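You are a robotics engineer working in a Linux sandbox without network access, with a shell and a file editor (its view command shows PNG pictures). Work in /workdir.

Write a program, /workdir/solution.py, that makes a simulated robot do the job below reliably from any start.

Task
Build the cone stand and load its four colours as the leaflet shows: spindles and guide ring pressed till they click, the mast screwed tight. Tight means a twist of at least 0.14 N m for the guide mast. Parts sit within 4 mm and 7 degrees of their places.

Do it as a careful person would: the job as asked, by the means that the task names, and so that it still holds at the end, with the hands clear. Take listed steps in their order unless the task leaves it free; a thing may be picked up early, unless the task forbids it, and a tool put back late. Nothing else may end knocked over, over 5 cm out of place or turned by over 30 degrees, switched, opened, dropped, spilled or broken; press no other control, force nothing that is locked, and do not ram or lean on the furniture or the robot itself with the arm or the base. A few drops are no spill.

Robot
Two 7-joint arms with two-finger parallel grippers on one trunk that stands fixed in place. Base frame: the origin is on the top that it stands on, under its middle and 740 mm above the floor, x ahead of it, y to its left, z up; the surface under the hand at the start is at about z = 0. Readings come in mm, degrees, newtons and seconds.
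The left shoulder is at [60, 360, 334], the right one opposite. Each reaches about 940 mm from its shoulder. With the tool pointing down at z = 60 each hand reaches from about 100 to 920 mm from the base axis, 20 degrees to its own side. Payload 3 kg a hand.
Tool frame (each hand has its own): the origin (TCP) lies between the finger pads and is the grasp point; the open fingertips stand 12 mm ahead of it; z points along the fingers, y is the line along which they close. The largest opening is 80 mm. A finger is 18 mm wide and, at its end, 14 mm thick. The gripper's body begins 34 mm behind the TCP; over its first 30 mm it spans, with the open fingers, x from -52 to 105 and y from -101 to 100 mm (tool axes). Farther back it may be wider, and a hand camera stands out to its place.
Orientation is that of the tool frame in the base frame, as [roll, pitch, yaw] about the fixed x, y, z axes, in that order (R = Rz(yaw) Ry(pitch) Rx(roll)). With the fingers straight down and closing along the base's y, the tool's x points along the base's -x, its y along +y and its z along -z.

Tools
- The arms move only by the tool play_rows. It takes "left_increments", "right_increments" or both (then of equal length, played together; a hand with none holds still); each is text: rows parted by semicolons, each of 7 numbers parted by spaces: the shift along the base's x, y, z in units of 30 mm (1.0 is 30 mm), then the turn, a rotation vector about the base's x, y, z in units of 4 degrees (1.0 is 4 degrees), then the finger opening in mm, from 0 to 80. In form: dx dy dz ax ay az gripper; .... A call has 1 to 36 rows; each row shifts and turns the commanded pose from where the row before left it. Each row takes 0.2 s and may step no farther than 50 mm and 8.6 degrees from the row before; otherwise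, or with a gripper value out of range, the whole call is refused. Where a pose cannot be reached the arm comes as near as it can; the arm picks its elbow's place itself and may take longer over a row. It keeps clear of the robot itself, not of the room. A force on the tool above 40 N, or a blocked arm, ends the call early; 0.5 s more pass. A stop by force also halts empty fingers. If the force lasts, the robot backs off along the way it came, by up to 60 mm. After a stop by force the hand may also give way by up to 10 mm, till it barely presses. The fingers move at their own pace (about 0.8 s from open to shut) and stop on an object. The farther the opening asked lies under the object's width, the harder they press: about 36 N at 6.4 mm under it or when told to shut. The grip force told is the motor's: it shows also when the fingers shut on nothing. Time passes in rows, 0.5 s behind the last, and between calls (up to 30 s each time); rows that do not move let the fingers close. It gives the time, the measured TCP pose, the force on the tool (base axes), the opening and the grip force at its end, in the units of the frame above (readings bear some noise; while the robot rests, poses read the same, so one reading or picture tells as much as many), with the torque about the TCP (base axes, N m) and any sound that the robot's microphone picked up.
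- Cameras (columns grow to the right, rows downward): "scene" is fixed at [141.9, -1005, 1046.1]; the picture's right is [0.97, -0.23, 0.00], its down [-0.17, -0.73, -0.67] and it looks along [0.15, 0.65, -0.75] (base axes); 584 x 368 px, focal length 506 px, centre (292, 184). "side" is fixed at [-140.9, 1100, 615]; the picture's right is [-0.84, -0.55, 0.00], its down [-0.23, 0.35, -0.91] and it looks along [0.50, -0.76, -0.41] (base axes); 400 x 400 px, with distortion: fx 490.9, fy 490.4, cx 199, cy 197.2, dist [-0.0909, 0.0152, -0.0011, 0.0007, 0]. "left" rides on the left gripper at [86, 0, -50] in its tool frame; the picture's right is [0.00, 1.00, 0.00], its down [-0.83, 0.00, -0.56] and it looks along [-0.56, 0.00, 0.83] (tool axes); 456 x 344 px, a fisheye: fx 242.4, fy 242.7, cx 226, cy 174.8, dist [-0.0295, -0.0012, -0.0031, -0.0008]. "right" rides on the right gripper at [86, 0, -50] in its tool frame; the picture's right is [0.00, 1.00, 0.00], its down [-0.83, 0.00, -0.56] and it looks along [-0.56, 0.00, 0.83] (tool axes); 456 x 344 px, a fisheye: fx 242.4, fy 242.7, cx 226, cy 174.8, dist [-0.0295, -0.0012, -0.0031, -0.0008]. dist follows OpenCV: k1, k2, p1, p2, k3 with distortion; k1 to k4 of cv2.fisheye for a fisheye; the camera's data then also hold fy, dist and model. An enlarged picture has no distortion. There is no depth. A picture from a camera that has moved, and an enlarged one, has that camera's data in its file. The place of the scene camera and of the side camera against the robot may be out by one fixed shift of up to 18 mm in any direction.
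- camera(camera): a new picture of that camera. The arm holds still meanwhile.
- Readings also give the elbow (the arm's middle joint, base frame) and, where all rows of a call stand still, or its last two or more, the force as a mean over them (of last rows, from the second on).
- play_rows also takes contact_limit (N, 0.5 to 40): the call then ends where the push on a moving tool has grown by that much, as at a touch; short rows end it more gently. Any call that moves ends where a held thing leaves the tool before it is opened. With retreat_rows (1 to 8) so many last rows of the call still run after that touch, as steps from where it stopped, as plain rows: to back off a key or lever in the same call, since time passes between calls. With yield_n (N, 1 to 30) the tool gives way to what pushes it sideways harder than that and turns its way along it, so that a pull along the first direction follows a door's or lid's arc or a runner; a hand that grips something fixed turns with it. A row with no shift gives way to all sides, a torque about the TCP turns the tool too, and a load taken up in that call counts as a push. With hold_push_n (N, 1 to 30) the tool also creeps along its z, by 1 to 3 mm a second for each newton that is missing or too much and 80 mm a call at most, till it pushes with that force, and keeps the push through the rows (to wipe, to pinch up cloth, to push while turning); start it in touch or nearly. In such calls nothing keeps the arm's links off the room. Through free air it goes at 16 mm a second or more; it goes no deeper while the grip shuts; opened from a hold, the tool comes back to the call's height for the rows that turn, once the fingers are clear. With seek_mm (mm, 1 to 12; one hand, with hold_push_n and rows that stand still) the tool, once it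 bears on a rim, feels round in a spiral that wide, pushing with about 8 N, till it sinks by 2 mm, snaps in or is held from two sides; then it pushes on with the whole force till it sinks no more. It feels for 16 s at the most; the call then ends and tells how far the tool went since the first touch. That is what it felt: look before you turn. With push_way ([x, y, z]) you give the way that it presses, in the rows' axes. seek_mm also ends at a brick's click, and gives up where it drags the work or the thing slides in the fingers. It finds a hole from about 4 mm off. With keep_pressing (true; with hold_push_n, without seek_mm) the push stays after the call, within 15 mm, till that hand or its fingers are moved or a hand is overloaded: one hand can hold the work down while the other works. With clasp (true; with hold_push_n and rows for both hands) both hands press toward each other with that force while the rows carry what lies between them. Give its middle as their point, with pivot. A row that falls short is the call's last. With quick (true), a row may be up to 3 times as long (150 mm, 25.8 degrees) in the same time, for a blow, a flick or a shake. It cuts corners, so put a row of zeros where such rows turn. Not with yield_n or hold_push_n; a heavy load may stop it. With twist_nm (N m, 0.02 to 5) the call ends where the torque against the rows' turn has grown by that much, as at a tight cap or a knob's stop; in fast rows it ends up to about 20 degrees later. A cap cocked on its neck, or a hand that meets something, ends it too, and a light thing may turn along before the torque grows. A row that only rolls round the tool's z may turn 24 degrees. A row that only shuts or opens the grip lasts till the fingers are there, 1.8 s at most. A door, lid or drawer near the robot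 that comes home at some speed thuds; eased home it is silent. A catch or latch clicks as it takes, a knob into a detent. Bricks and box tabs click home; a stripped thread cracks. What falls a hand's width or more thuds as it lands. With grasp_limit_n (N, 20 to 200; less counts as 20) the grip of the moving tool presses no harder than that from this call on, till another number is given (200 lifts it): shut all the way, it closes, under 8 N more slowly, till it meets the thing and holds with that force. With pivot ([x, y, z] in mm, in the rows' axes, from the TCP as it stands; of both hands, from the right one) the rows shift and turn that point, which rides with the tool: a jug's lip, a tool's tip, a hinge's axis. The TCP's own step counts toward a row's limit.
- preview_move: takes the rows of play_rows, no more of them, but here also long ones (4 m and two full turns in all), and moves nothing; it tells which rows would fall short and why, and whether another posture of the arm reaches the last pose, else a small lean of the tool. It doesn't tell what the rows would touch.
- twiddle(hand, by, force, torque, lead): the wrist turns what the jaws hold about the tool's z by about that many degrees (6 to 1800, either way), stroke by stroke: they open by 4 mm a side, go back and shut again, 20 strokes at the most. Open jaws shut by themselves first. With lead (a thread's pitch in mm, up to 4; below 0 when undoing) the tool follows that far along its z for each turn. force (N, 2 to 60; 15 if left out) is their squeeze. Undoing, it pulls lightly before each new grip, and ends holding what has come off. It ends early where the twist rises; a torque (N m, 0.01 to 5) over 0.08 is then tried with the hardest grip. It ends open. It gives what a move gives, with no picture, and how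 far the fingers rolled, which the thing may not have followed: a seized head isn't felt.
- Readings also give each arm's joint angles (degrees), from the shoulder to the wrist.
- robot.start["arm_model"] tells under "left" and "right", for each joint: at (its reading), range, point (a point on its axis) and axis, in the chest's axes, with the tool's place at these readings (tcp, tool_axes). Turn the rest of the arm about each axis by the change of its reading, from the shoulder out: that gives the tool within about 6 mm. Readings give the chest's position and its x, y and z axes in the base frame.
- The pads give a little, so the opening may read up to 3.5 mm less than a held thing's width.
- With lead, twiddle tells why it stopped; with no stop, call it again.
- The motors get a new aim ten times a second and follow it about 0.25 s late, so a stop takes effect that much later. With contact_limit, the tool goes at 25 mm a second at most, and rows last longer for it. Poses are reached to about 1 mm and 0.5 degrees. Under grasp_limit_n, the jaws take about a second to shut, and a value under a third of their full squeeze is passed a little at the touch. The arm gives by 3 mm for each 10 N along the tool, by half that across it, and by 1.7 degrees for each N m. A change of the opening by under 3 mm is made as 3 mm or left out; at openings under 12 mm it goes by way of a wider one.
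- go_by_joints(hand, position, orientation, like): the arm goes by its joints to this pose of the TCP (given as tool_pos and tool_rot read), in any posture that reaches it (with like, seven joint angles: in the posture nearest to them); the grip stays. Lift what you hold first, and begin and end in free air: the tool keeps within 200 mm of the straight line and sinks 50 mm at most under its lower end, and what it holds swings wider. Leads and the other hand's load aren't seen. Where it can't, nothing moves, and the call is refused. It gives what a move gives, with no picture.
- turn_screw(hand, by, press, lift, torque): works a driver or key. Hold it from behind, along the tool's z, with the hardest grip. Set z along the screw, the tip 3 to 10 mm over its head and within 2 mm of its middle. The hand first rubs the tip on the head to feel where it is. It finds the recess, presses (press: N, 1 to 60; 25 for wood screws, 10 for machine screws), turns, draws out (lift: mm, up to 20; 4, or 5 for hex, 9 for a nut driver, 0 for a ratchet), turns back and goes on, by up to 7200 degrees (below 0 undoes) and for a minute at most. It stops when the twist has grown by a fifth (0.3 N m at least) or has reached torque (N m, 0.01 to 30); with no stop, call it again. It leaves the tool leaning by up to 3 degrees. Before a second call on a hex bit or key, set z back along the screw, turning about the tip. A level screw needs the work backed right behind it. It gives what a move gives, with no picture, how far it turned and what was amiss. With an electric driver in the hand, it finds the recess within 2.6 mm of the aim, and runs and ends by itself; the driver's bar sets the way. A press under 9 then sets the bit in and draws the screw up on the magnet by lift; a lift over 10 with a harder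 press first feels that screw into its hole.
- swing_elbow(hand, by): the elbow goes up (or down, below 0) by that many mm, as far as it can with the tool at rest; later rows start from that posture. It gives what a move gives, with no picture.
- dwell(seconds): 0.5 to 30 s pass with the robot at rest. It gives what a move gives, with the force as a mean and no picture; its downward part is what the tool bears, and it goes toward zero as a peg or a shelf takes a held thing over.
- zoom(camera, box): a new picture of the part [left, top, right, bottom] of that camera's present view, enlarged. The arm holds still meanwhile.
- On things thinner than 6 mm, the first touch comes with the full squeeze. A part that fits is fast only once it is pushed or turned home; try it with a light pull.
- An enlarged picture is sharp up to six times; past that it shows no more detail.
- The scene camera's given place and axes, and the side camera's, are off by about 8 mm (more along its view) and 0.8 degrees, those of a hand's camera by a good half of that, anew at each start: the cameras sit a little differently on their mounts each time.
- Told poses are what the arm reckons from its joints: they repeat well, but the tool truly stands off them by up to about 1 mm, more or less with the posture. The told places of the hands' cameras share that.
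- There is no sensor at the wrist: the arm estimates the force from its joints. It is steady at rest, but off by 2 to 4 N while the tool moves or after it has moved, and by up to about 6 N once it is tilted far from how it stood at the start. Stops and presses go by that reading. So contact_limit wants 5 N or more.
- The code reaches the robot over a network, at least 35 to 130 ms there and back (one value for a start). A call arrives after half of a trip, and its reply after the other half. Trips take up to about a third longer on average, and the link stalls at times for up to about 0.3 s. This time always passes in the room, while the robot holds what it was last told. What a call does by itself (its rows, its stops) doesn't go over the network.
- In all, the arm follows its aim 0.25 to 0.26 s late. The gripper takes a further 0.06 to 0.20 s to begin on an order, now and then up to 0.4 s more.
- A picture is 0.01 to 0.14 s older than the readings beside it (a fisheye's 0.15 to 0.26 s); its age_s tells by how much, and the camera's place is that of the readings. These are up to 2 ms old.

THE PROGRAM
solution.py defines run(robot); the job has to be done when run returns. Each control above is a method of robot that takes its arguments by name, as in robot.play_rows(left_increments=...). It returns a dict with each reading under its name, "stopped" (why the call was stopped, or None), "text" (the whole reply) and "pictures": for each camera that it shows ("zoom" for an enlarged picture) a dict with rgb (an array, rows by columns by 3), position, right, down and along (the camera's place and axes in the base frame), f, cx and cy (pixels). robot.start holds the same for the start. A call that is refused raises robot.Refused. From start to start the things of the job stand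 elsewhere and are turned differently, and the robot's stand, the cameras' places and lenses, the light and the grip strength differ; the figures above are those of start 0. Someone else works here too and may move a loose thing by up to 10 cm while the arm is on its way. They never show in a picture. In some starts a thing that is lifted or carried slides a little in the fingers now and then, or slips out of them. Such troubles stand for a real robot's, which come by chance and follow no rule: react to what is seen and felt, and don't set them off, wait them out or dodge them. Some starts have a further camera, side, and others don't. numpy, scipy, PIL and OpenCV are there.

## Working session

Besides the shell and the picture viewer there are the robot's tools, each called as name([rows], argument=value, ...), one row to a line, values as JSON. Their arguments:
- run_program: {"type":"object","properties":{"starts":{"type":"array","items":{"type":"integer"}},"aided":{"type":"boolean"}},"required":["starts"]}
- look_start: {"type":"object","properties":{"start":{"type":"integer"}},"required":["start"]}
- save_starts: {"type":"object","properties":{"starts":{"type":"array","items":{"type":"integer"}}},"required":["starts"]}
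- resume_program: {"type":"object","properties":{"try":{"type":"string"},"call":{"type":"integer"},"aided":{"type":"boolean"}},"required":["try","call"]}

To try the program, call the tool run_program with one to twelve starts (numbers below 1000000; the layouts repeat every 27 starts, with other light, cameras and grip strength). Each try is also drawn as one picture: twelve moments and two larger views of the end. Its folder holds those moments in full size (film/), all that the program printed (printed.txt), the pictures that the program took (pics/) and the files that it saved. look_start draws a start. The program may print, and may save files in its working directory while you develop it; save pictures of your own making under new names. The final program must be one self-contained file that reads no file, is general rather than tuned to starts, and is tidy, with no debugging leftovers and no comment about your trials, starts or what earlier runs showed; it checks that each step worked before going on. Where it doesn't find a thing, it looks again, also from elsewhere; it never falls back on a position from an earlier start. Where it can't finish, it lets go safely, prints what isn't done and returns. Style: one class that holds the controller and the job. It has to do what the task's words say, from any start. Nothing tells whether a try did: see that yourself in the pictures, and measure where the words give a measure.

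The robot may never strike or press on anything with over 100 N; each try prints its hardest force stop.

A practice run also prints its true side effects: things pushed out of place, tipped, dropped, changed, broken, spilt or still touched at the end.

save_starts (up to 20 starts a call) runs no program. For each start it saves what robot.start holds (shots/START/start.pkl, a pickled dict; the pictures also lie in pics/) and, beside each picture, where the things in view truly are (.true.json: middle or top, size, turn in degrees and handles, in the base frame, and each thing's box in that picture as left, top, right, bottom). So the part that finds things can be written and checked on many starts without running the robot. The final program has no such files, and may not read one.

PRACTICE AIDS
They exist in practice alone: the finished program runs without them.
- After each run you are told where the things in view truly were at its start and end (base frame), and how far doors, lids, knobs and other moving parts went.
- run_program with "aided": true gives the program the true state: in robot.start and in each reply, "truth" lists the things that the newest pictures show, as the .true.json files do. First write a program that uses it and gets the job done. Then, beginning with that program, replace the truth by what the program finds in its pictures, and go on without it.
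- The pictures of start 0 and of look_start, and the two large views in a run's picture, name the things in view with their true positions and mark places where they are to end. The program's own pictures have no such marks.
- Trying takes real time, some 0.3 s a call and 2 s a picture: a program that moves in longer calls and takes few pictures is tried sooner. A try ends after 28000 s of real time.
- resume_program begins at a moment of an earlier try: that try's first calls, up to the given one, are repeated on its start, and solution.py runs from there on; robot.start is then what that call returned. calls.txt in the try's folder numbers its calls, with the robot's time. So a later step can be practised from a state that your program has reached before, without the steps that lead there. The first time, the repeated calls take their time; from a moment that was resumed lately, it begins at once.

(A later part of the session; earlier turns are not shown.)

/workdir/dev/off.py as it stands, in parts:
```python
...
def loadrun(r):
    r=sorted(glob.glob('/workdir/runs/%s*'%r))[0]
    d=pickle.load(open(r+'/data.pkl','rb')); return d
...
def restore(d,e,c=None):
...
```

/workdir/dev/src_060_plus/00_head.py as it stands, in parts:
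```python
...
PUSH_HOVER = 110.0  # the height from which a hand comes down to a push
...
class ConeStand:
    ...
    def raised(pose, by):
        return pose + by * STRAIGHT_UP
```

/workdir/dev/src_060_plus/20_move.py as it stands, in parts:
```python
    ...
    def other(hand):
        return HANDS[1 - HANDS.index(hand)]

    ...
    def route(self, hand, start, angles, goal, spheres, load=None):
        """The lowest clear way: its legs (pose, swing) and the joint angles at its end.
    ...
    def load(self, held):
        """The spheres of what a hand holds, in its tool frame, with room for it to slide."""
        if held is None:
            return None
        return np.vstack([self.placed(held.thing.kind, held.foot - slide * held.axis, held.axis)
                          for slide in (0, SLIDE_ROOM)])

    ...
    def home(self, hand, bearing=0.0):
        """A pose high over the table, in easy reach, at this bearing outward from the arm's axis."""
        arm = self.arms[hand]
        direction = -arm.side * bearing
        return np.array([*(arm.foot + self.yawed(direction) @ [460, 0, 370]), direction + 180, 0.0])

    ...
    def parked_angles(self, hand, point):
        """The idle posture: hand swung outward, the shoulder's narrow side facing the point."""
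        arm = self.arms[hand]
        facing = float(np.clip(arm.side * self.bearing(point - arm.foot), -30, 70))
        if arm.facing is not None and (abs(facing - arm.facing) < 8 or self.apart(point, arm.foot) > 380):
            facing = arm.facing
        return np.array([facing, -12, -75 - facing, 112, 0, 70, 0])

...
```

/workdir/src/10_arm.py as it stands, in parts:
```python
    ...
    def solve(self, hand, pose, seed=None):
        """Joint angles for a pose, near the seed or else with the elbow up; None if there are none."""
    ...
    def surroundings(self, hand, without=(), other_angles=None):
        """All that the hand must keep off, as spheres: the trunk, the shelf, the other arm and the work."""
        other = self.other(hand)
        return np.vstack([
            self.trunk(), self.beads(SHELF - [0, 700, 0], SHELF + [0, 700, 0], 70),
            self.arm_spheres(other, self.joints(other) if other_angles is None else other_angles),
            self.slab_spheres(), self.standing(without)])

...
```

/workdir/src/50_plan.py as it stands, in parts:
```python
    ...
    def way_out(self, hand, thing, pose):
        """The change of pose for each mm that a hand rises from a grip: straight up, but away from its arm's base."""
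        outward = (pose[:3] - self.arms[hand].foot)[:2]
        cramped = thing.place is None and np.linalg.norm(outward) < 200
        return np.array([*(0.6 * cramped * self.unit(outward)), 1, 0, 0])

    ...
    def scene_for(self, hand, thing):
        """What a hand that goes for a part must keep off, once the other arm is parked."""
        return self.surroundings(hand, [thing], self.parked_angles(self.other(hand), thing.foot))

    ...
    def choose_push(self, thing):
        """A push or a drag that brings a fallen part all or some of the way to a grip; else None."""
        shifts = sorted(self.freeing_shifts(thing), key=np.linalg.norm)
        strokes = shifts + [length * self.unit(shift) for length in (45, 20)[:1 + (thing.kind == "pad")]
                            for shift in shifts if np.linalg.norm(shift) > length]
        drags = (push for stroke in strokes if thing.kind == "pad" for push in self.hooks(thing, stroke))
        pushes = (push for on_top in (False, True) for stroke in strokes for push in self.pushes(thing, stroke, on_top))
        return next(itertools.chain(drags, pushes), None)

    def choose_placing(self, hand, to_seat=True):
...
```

```bash
cd /workdir; grep -v "  hold\|slab\|pin hole\|refound\|set down\|picked" runs/063_start183/log.txt | cut -c1-170 | grep -v "the force on the tool changed\|stopped in row" | head -90
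```

```text
  1 right None [329.    6.2 214.3 -22.    0. ] [  27.3   -6.3   26.6  144.6    4.3   40.9 -107.5]
  1 left 48.0 [202.  891.6 301.9 255.7   9.6] [  48.2  -13.4 -122.6  111.9   -1.9   70.3    1.5]
  1 GRIP spindle [412.4 204.2  10. ]  right 230 12 56 c0 t=752
  5 GRIP spindle [431.4 214.   10. ]  left 152 12 56 c0 t=759
 18 TROUBLE look_closely the spindle is not where it was fit 0.17
 45   FOUND spindle mid [417.3 277.1   8. ] [0.98, -0.2, -0.02] None 0.66 true-est [ 0.7 -0.1  0. ] tilt 91/91
 45 GRIP spindle [376.1 285.4   8.7] [0.98, -0.2, -0.02] left 169 12 42 c61 t=836
 51   close [375.6 285.4   8.7] 0.75 true-est [ 1.2 -0.2  0. ] tilt 91/91
 55   unwedged [417.2 276.1  16.3 168.4  12. ] [375.5 284.7   8.7] [1.6, 0.2, 2.3]
 58   to table [498. 475.] 91.3 [180.   12.2]
 68 GRIP spindle [498.2 474.3   8.7] [1.0, 0.0, -0.02] left 180 42 66 c51 t=875
 76   close [497.8 474.3   8.7] 0.82 true-est [ 0.2 -0.1 -0. ] tilt 91/91
 80   unwedged [566.  473.8  17.1 180.   41.8] [497.8 473.8   8.7] [-0.1, -0.4, 1.1]
 83   to plate [50. 50.] 0.0 [ 48.3 -47.7]
 95   touched off [41.7 -0.9 55.5]
112 GRIP spindle [397.1  30.1   5. ]  right 243 12 56 c0 t=942
124   close [396.8  30.4   5. ] 0.74 true-est [ 0.2 -2.4  1. ] tilt 0/0
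129   ! play_rows right t=985 [397.5  31.3  62.9] F [-2.9, -6.0, 20.6] T [-0.14, -0.02, 0.27] w 13.3 34.2 heard: snap
129   pressed [397.3  30.8   3.8]
131   off pose right [-0.4 -0.4 -6.8  0.  -0.2] [0.3, 0.2, 1.8] [ 48.   17.8   1.8 126.2  -4.3  46.8 -10.2]
134   seat fit [-0.  -0.5  1. ] 0.75 true-est [ 1.1 -0.8  0. ] tilt 0/0
134 GRIP spindle [379.8 212.4  10. ]  left 153 12 56 c0 t=991
145 TROUBLE look_closely the spindle is not where it was fit 0.18
192   FOUND spindle mid [560.3 192.1   7.5] [-0.02, -1.0, -0.01] None 0.62 true-est [ 0.7 -0.1  0.5] tilt 91/91
192 NO GRIP spindle [561.  234.1   7.9]
192 TROUBLE grasp no hand could get at the spindle fit 0.62
193 GRIP spindle [329.8 210.7  10. ]  right 228 12 56 c0 t=1098
207   close [330.5 211.5  10. ] 0.71 true-est [ 0.5 -0.5  0. ] tilt 0/0
214   to plate [-50.  50.] 0.0 [-26.8  12.2]
225   ! play_rows right t=1159 [306.4  74.   64.2] F [-3.0, -6.7, 22.2] T [-0.12, -0.04, 0.26] w 13.3 34.1 heard: snap
225   pressed [306.4  74.5   5. ]
227   off pose right [ 0.2 -0.6 -8.6 -0.4 -0.4] [0.6, 0.4, 1.1] [ 52.   12.8   9.5 137.  -25.   32.5 -70.5]
230   seat fit [-0.1 -0.7  0.8] 0.84 true-est [-0.1 -1.3  0. ] tilt 0/0
230 GRIP spindle [280.3 208.5  10. ]  left 152 22 56 c6 t=1165
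241   close [280.9 208.3  10. ] 0.76 true-est [ 1.1 -0.3  0. ] tilt 0/0
248   to plate [-50. -50.] 0.0 [77.9 22.6]
260   touched off [-22.2  -1.2  55.2]
269   ! play_rows left t=1235 [262.4 -16.6  64.1] F [-3.3, 5.1, 21.4] T [0.18, -0.05, 0.06] w 13.3 33.7 heard: snap
269   pressed [261.4 -16.4   4.2]
271   off pose left [-0.8  1.2 -7.5 -0.  -0.2] [-0.6, 0.6, -0.3] [ 49.1   9.8  16.5 138.6 -20.   51.7 -21.1]
274   seat fit [ 0.1 -1.  -0.6] 0.76 true-est [ 0.6 -0.7  0. ] tilt 0/0
274 NO GRIP spindle [561.  234.1   7.9]
274   PUSH spindle [560.3 192.1   7.5] ('right', array([546.5, 123.3,  18.1, 388. ,  50. ]), array([ 2.1, 60. ]), 4.0)
281 TROUBLE push_free there is no clear way for the right hand fit 0.76
281 NO GRIP spindle [561.  234.1   7.9]
281   PUSH spindle [560.3 192.1   7.5] ('left', array([555. , 228. ,  26.4, 283.9,  36. ]), array([ 1.1, 60. ]), 4.0)
287 TROUBLE push_free there is no clear way for the left hand fit 0.76
287 NO GRIP spindle [561.  234.1   7.9]
287   PUSH spindle [560.3 192.1   7.5] None
287 TROUBLE grasp no hand could get at the spindle fit 0.76
313   FOUND spindle mid [560.1 192.1   8. ] [-0.02, -1.0, -0.02] None 0.63 true-est [ 0.9 -0.1  0. ] tilt 91/91
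313 NO GRIP spindle [560.8 234.1   8.9]
313   PUSH spindle [560.1 192.1   8. ] ('left', array([556.5, 219.3,  26.6, 286.9,  50. ]), array([-2., 60.]), 4.0)
323 TROUBLE grasp no hand could get at the spindle fit 0.63
350   FOUND spindle mid [554.7 198.2   7.1] [-0.2, -0.98, -0.02] None 0.60 true-est [0.3 0.8 0.9] tilt 91/91
350 NO GRIP spindle [563.3 239.3   8. ]
350   PUSH spindle [554.7 198.2   7.1] ('right', array([546.6, 131.5,  17.1, 178. , -12. ]), array([ 1.7, 50. ]), 4.0)
366 TROUBLE grasp no hand could get at the spindle fit 0.60
401   FOUND spindle mid [558.  238.4   7.4] [-0.25, -0.97, -0.02] None 0.61 true-est [1.  0.6 0.6] tilt 91/91
401 GRIP spindle [568.5 279.    8.4] [-0.25, -0.97, -0.02] left 91 -12 24 c90 t=1624
408   close [568.5 279.2   8.4] 0.82 true-est [1.  0.4 0.6] tilt 91/91
412   unwedged [561.9 256.5  16.1  90.5 -12.2] [561.7 280.    8.4] [3.3, 0.3, 3.6]
415   to table [561.  511.4] 91.3 [ 60.  -10.4]
426 GRIP spindle [560.1 511.7   8.7] [-0.5, -0.87, -0.03] left 60 42 66 c21 t=1668
434   close [560.6 510.6   8.7] 0.83 true-est [1.5 0.8 0.4] tilt 91/91
438   unwedged [526.6 451.1  16.6  60.   41.6] [560.8 510.4   8.7] [-1.0, -0.3, -0.6]
441   to plate [ 50. -50.] 0.0 [318.  -48.6]
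453   touched off [45.   0.6 54.7]
465 GRIP spindle [352.2 -61.7   5. ]  right 318 -22 56 c3 t=1732
479   close [349.4 -58.8   5. ] 0.84 true-est [ 2.6 -2.2  1. ] tilt 0/0
484   ! play_rows right t=1782 [350.8 -59.8  63.1] F [-8.0, -2.7, 23.7] T [-0.15, 0.15, 0.23] w 13.3 33.9 heard: snap
484   pressed [349.6 -58.7   3.9]
486   off pose right [-0.8 -0.1 -7.8  0.   0. ] [0.9, 0.1, -0.7] [  38.     3.7    3.5  149.1   38.3   36.3 -129.8]
489   seat fit [-0.1 -0.   0.2] 0.85 true-est [ 1.1 -0.9  0. ] tilt 0/0
492 cpu 262.597963842 real 1205.2350277900696 t 1797.5
```

View /workdir/runs/063_start183/film.png

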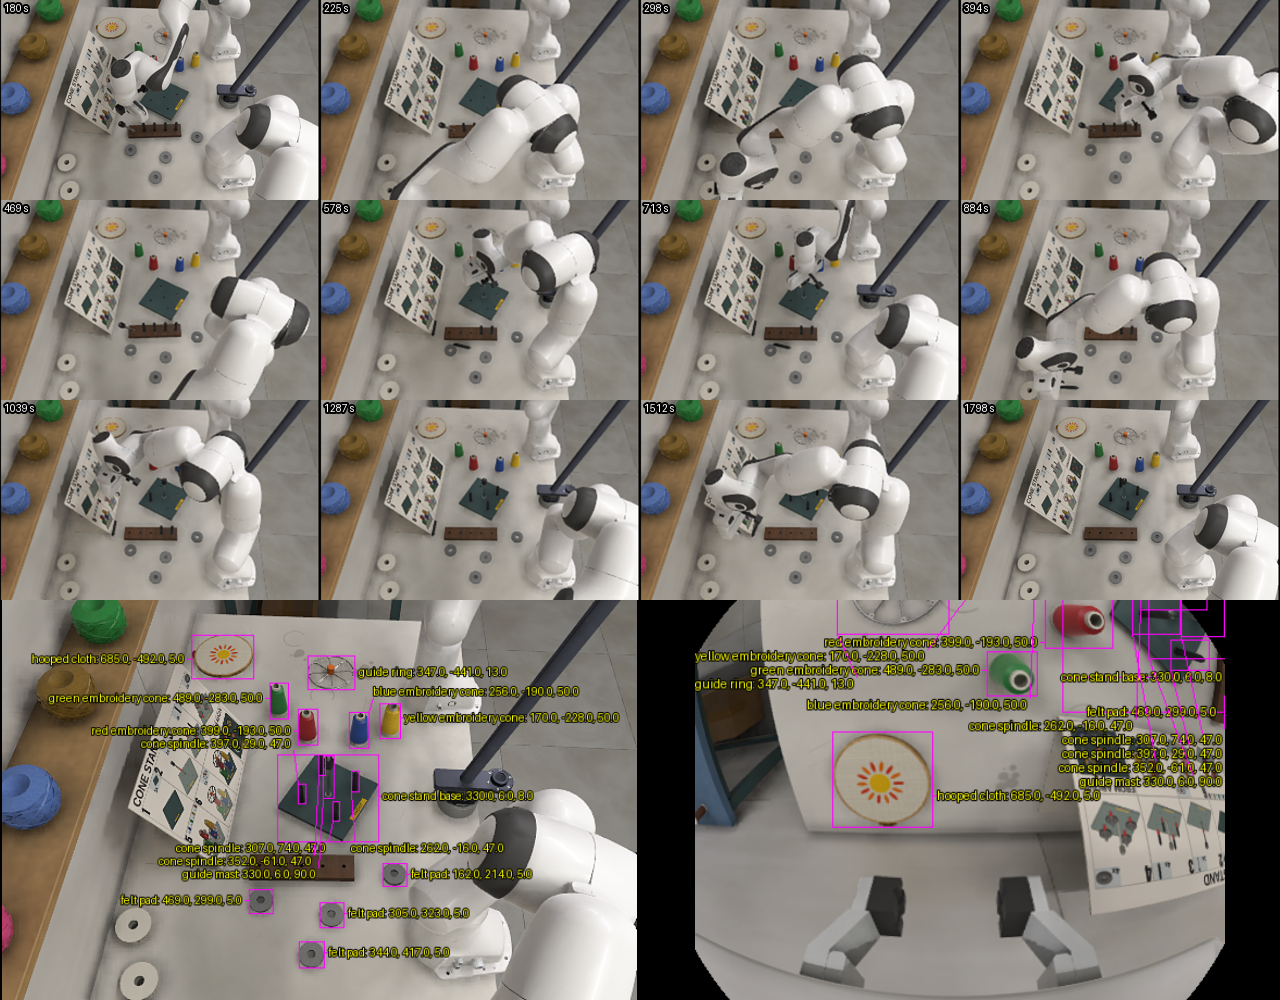

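```bash
cd /workdir; python3 - <<'E'
import sys
sys.path.insert(0,'dev'); from ed import sub
sub('50_plan.py','''        return next(itertools.chain(drags, pushes), None)
''','''        stances = set()
        for push in itertools.chain(drags, pushes):
            hand, over = push.hand, push.pose + PUSH_HOVER * self.way_out(push.hand, thing, push.pose)
            stance = (hand, round(over[3] / 15), over[4])
            if stance not in stances and self.route(hand, over, self.solve(hand, over), self.home(hand),
                                                    self.scene_for(hand, thing))[0] is not None:
                return push
            stances.add(stance)
        return None
''')
E
awk 'length>120' src/*.py; cat > dev/t63.py <<'E'
from off import *
which=sys.argv[1]
if which=='a':
    d=loadrun('063'); d['start']=pickle.load(open('/workdir/dev/state183.pkl','rb'))['start']
    e=[e for e in d['views'] if e['n']<=274][-1]; c,v=restore(d,e)
    t=[t for t in c.things if t.kind=='spindle' and t.place is None][0]
    for k in range(2):
        t0=time.time(); p=c.choose_push(t); print(p and (p.hand,p.pose,p.stroke[:2]),time.time()-t0,flush=True)
        if p is None: break
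        over=p.pose+110*c.way_out(p.hand,t,p.pose); c.arms[p.hand].opening=4.; h=c.home(p.hand,75)
        print('forward',c.route(p.hand,h,c.solve(p.hand,h),over,c.surroundings(p.hand,(),c.parked_angles(c.other(p.hand),t.foot)))[0] is not None)
        t.pushed_at.append(p.point)
else:
    d=loadrun('059'); d['start']=loadrun('055_start177')['start']
    for e in d['views']:
        if e['tag']=='look_closely':
            c,v=restore(d,e)
            for t in c.things:
                if t.kind=='pad' and t.foot is not None and t.place is None and t.foot[2]>10:
                    t.pushed_at=[]; t0=time.time(); p=c.choose_push(t); print(e['n'],t.foot,p and (p.hand,p.pose,p.stroke[:2],p.opening),time.time()-t0,flush=True); sys.exit()
E
cd dev; nproc; (timeout 280 python3 t63.py a & timeout 280 python3 t63.py b & wait); grep PUSH ../runs/059*/log.txt | cut -c1-200
```

```text
2
40 [334.64  31.86  15.  ] ('left', array([ 381.98,   28.4 ,   33.47, -102.18,   63.  ]), array([-13.77,  42.84]), 80.0) 5.2998504638671875
('right', array([554.97, 124.42,  18.12, 181.86, -24.  ]), array([-1.46, 44.98])) 27.11718487739563
forward False
None 34.809664726257324
 27   PUSH felt pad [334.6  31.9  19.5] ('right', array([ 382. ,   28.4,   33.5, -102.2,   63. ]), array([-13.8,  42.8]), 80.0)
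 67   PUSH felt pad [333.4  32.3  19.5] ('left', array([ 380.7,   28.8,   33.5, -102.2,   63. ]), array([33.6, 37.1]), 80.0)
```

```bash
cd /workdir/dev; cat > t64.py <<'E'
from off import *
d=loadrun('063'); d['start']=pickle.load(open('/workdir/dev/state183.pkl','rb'))['start']
e=[e for e in d['views'] if e['n']<=274][-1]; c,v=restore(d,e)
t=[t for t in c.things if t.kind=='spindle' and t.place is None][0]
sw=c.sweep
def sweep(hand,poses,angles,*a):
    r=sw(hand,poses,angles,*a); print('   ',poses[-1],'%.1f'%r[0],r[1]); return r
c.sweep=sweep
for hand,pose in (('right',np.array([554.97,124.42,18.12,181.86,-24.])),('right',np.array([546.5,123.3,18.1,388.,50.])),('left',np.array([555.,228.,26.4,283.9,36.]))):
    over=c.raised(pose,110); c.arms[hand].opening=4.; h=c.home(hand,75); print(hand,c.solve(hand,over))
    S=c.surroundings(hand,(),c.parked_angles(c.other(hand),t.foot))
    n=[0]
    def sweep(hand,poses,angles,*a):
        r=sw(hand,poses,angles,*a); n[0]+=1
        if n[0]<7: print('   ',poses[-1],'%.1f'%r[0],r[1])
        return r
    c.sweep=sweep
    print('forward',c.route(hand,h,c.solve(hand,h),over,S)[0] is not None)
E
python3 t64.py
```

```text
right [ 46.33  34.43  -1.19 105.46 -36.26  26.96  74.29]
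    [554.97 124.42 270.   181.86 -24.  ] -27.3 [  7.83  28.66  45.33 102.17 -50.89  49.92  76.35]
    [554.97 124.42 128.12 181.86 -24.  ] 40.6 [ 14.6   41.17  35.66 102.37 -65.57  41.02  88.73]
    [554.97 124.42 300.   181.86 -24.  ] -38.8 [  6.13  26.87  47.82 100.88 -48.48  52.55  74.01]
    [554.97 124.42 128.12 181.86 -24.  ] 40.6 [ 14.08  41.47  36.33 102.24 -66.05  41.39  88.89]
    [554.97 124.42 330.   181.86 -24.  ] -44.1 [  4.68  25.31  50.09  99.13 -46.23  55.35  71.73]
    [554.97 124.42 128.12 181.86 -24.  ] 40.6 [ 13.6   41.69  36.94 102.28 -66.53  41.69  89.07]
forward False
right [  50.02   34.62   -8.32  104.22 -129.11   10.9   -36.91]
    [546.5 123.3 270.  388.   22. ] -48.2 [  -5.14   31.48   56.97  106.92  -50.32   42.36 -130.59]
    [546.5 123.3 158.1 388.   50. ] 59.4 [  12.39   34.71   33.06  110.35 -121.68   24.87  -62.25]
    [546.5 123.3 128.1 388.   50. ] 45.4 [  12.93   38.49   32.81  109.26 -126.35   26.77  -58.88]
    [546.5 123.3 300.  388.   22. ] -61.4 [  -6.31   28.84   58.73  105.91  -46.08   44.43 -133.59]
    [546.5 123.3 158.1 388.   50. ] 59.4 [  12.81   34.57   32.59  110.3  -121.65   24.66  -62.05]
    [546.5 123.3 128.1 388.   50. ] 45.4 [  13.32   38.35   32.36  109.21 -126.32   26.57  -58.66]
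forward False
left [  9.02  12.48   1.03 137.26  69.19  34.84  53.5 ]
    [555.  228.  270.  283.9  22. ] 15.1 [-37.39  -6.77  47.48 136.05  36.53  45.16  88.73]
    [555.  228.  166.4 283.9  36. ] 26.7 [-37.51  11.63  47.71 139.4   55.96  29.84  63.55]
    [555.  228.  136.4 283.9  36. ] 20.4 [-36.34  17.55  46.97 139.01  55.89  24.87  60.9 ]
forward True
```

```bash
cd /workdir/dev; sed -i 's/h=c.home(hand,75)/h=c.home(hand)/; s/n\[0\]<7/n[0]<3/' t64.py; python3 t64.py
```

```text
right [ 46.33  34.43  -1.19 105.46 -36.26  26.96  74.29]
    [554.97 124.42 270.   181.86 -24.  ] 43.0 [ 30.85  22.15  17.84 103.75 -35.48  42.77  68.48]
    [554.97 124.42 128.12 181.86 -24.  ] 40.6 [ 35.01  35.21  11.33 104.34 -47.16  30.86  80.46]
forward True
right [  50.02   34.62   -8.32  104.22 -129.11   10.9   -36.91]
    [546.5 123.3 270.  388.   22. ] -30.8 [  20.44   20.76   26.65  109.05  -27.83   33.72 -143.3 ]
    [546.5 123.3 158.1 388.   50. ] 59.4 [  49.66   31.11   -8.63  105.9  -123.29    9.55  -43.69]
forward False
left [  9.02  12.48   1.03 137.26  69.19  34.84  53.5 ]
    [555.  228.  270.  283.9  22. ] 5.6 [  0.79  -4.75   9.81 136.58  31.27  42.99  92.33]
    [555.  228.  166.4 283.9  36. ] 26.7 [  0.33   8.22   9.4  138.41  63.66  35.45  59.14]
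forward False
```

```bash
cd /workdir; cat src/*.py > solution.py; cp solution.py dev/cand_064.py; awk 'length>120' solution.py; python3 -c "import ast;ast.parse(open('solution.py').read())"; grep -n "fit_panel\|open(\|pickle\|truth" solution.py; diff dev/cand_060.py solution.py | grep -c '^[<>]'
```

```text
70
```

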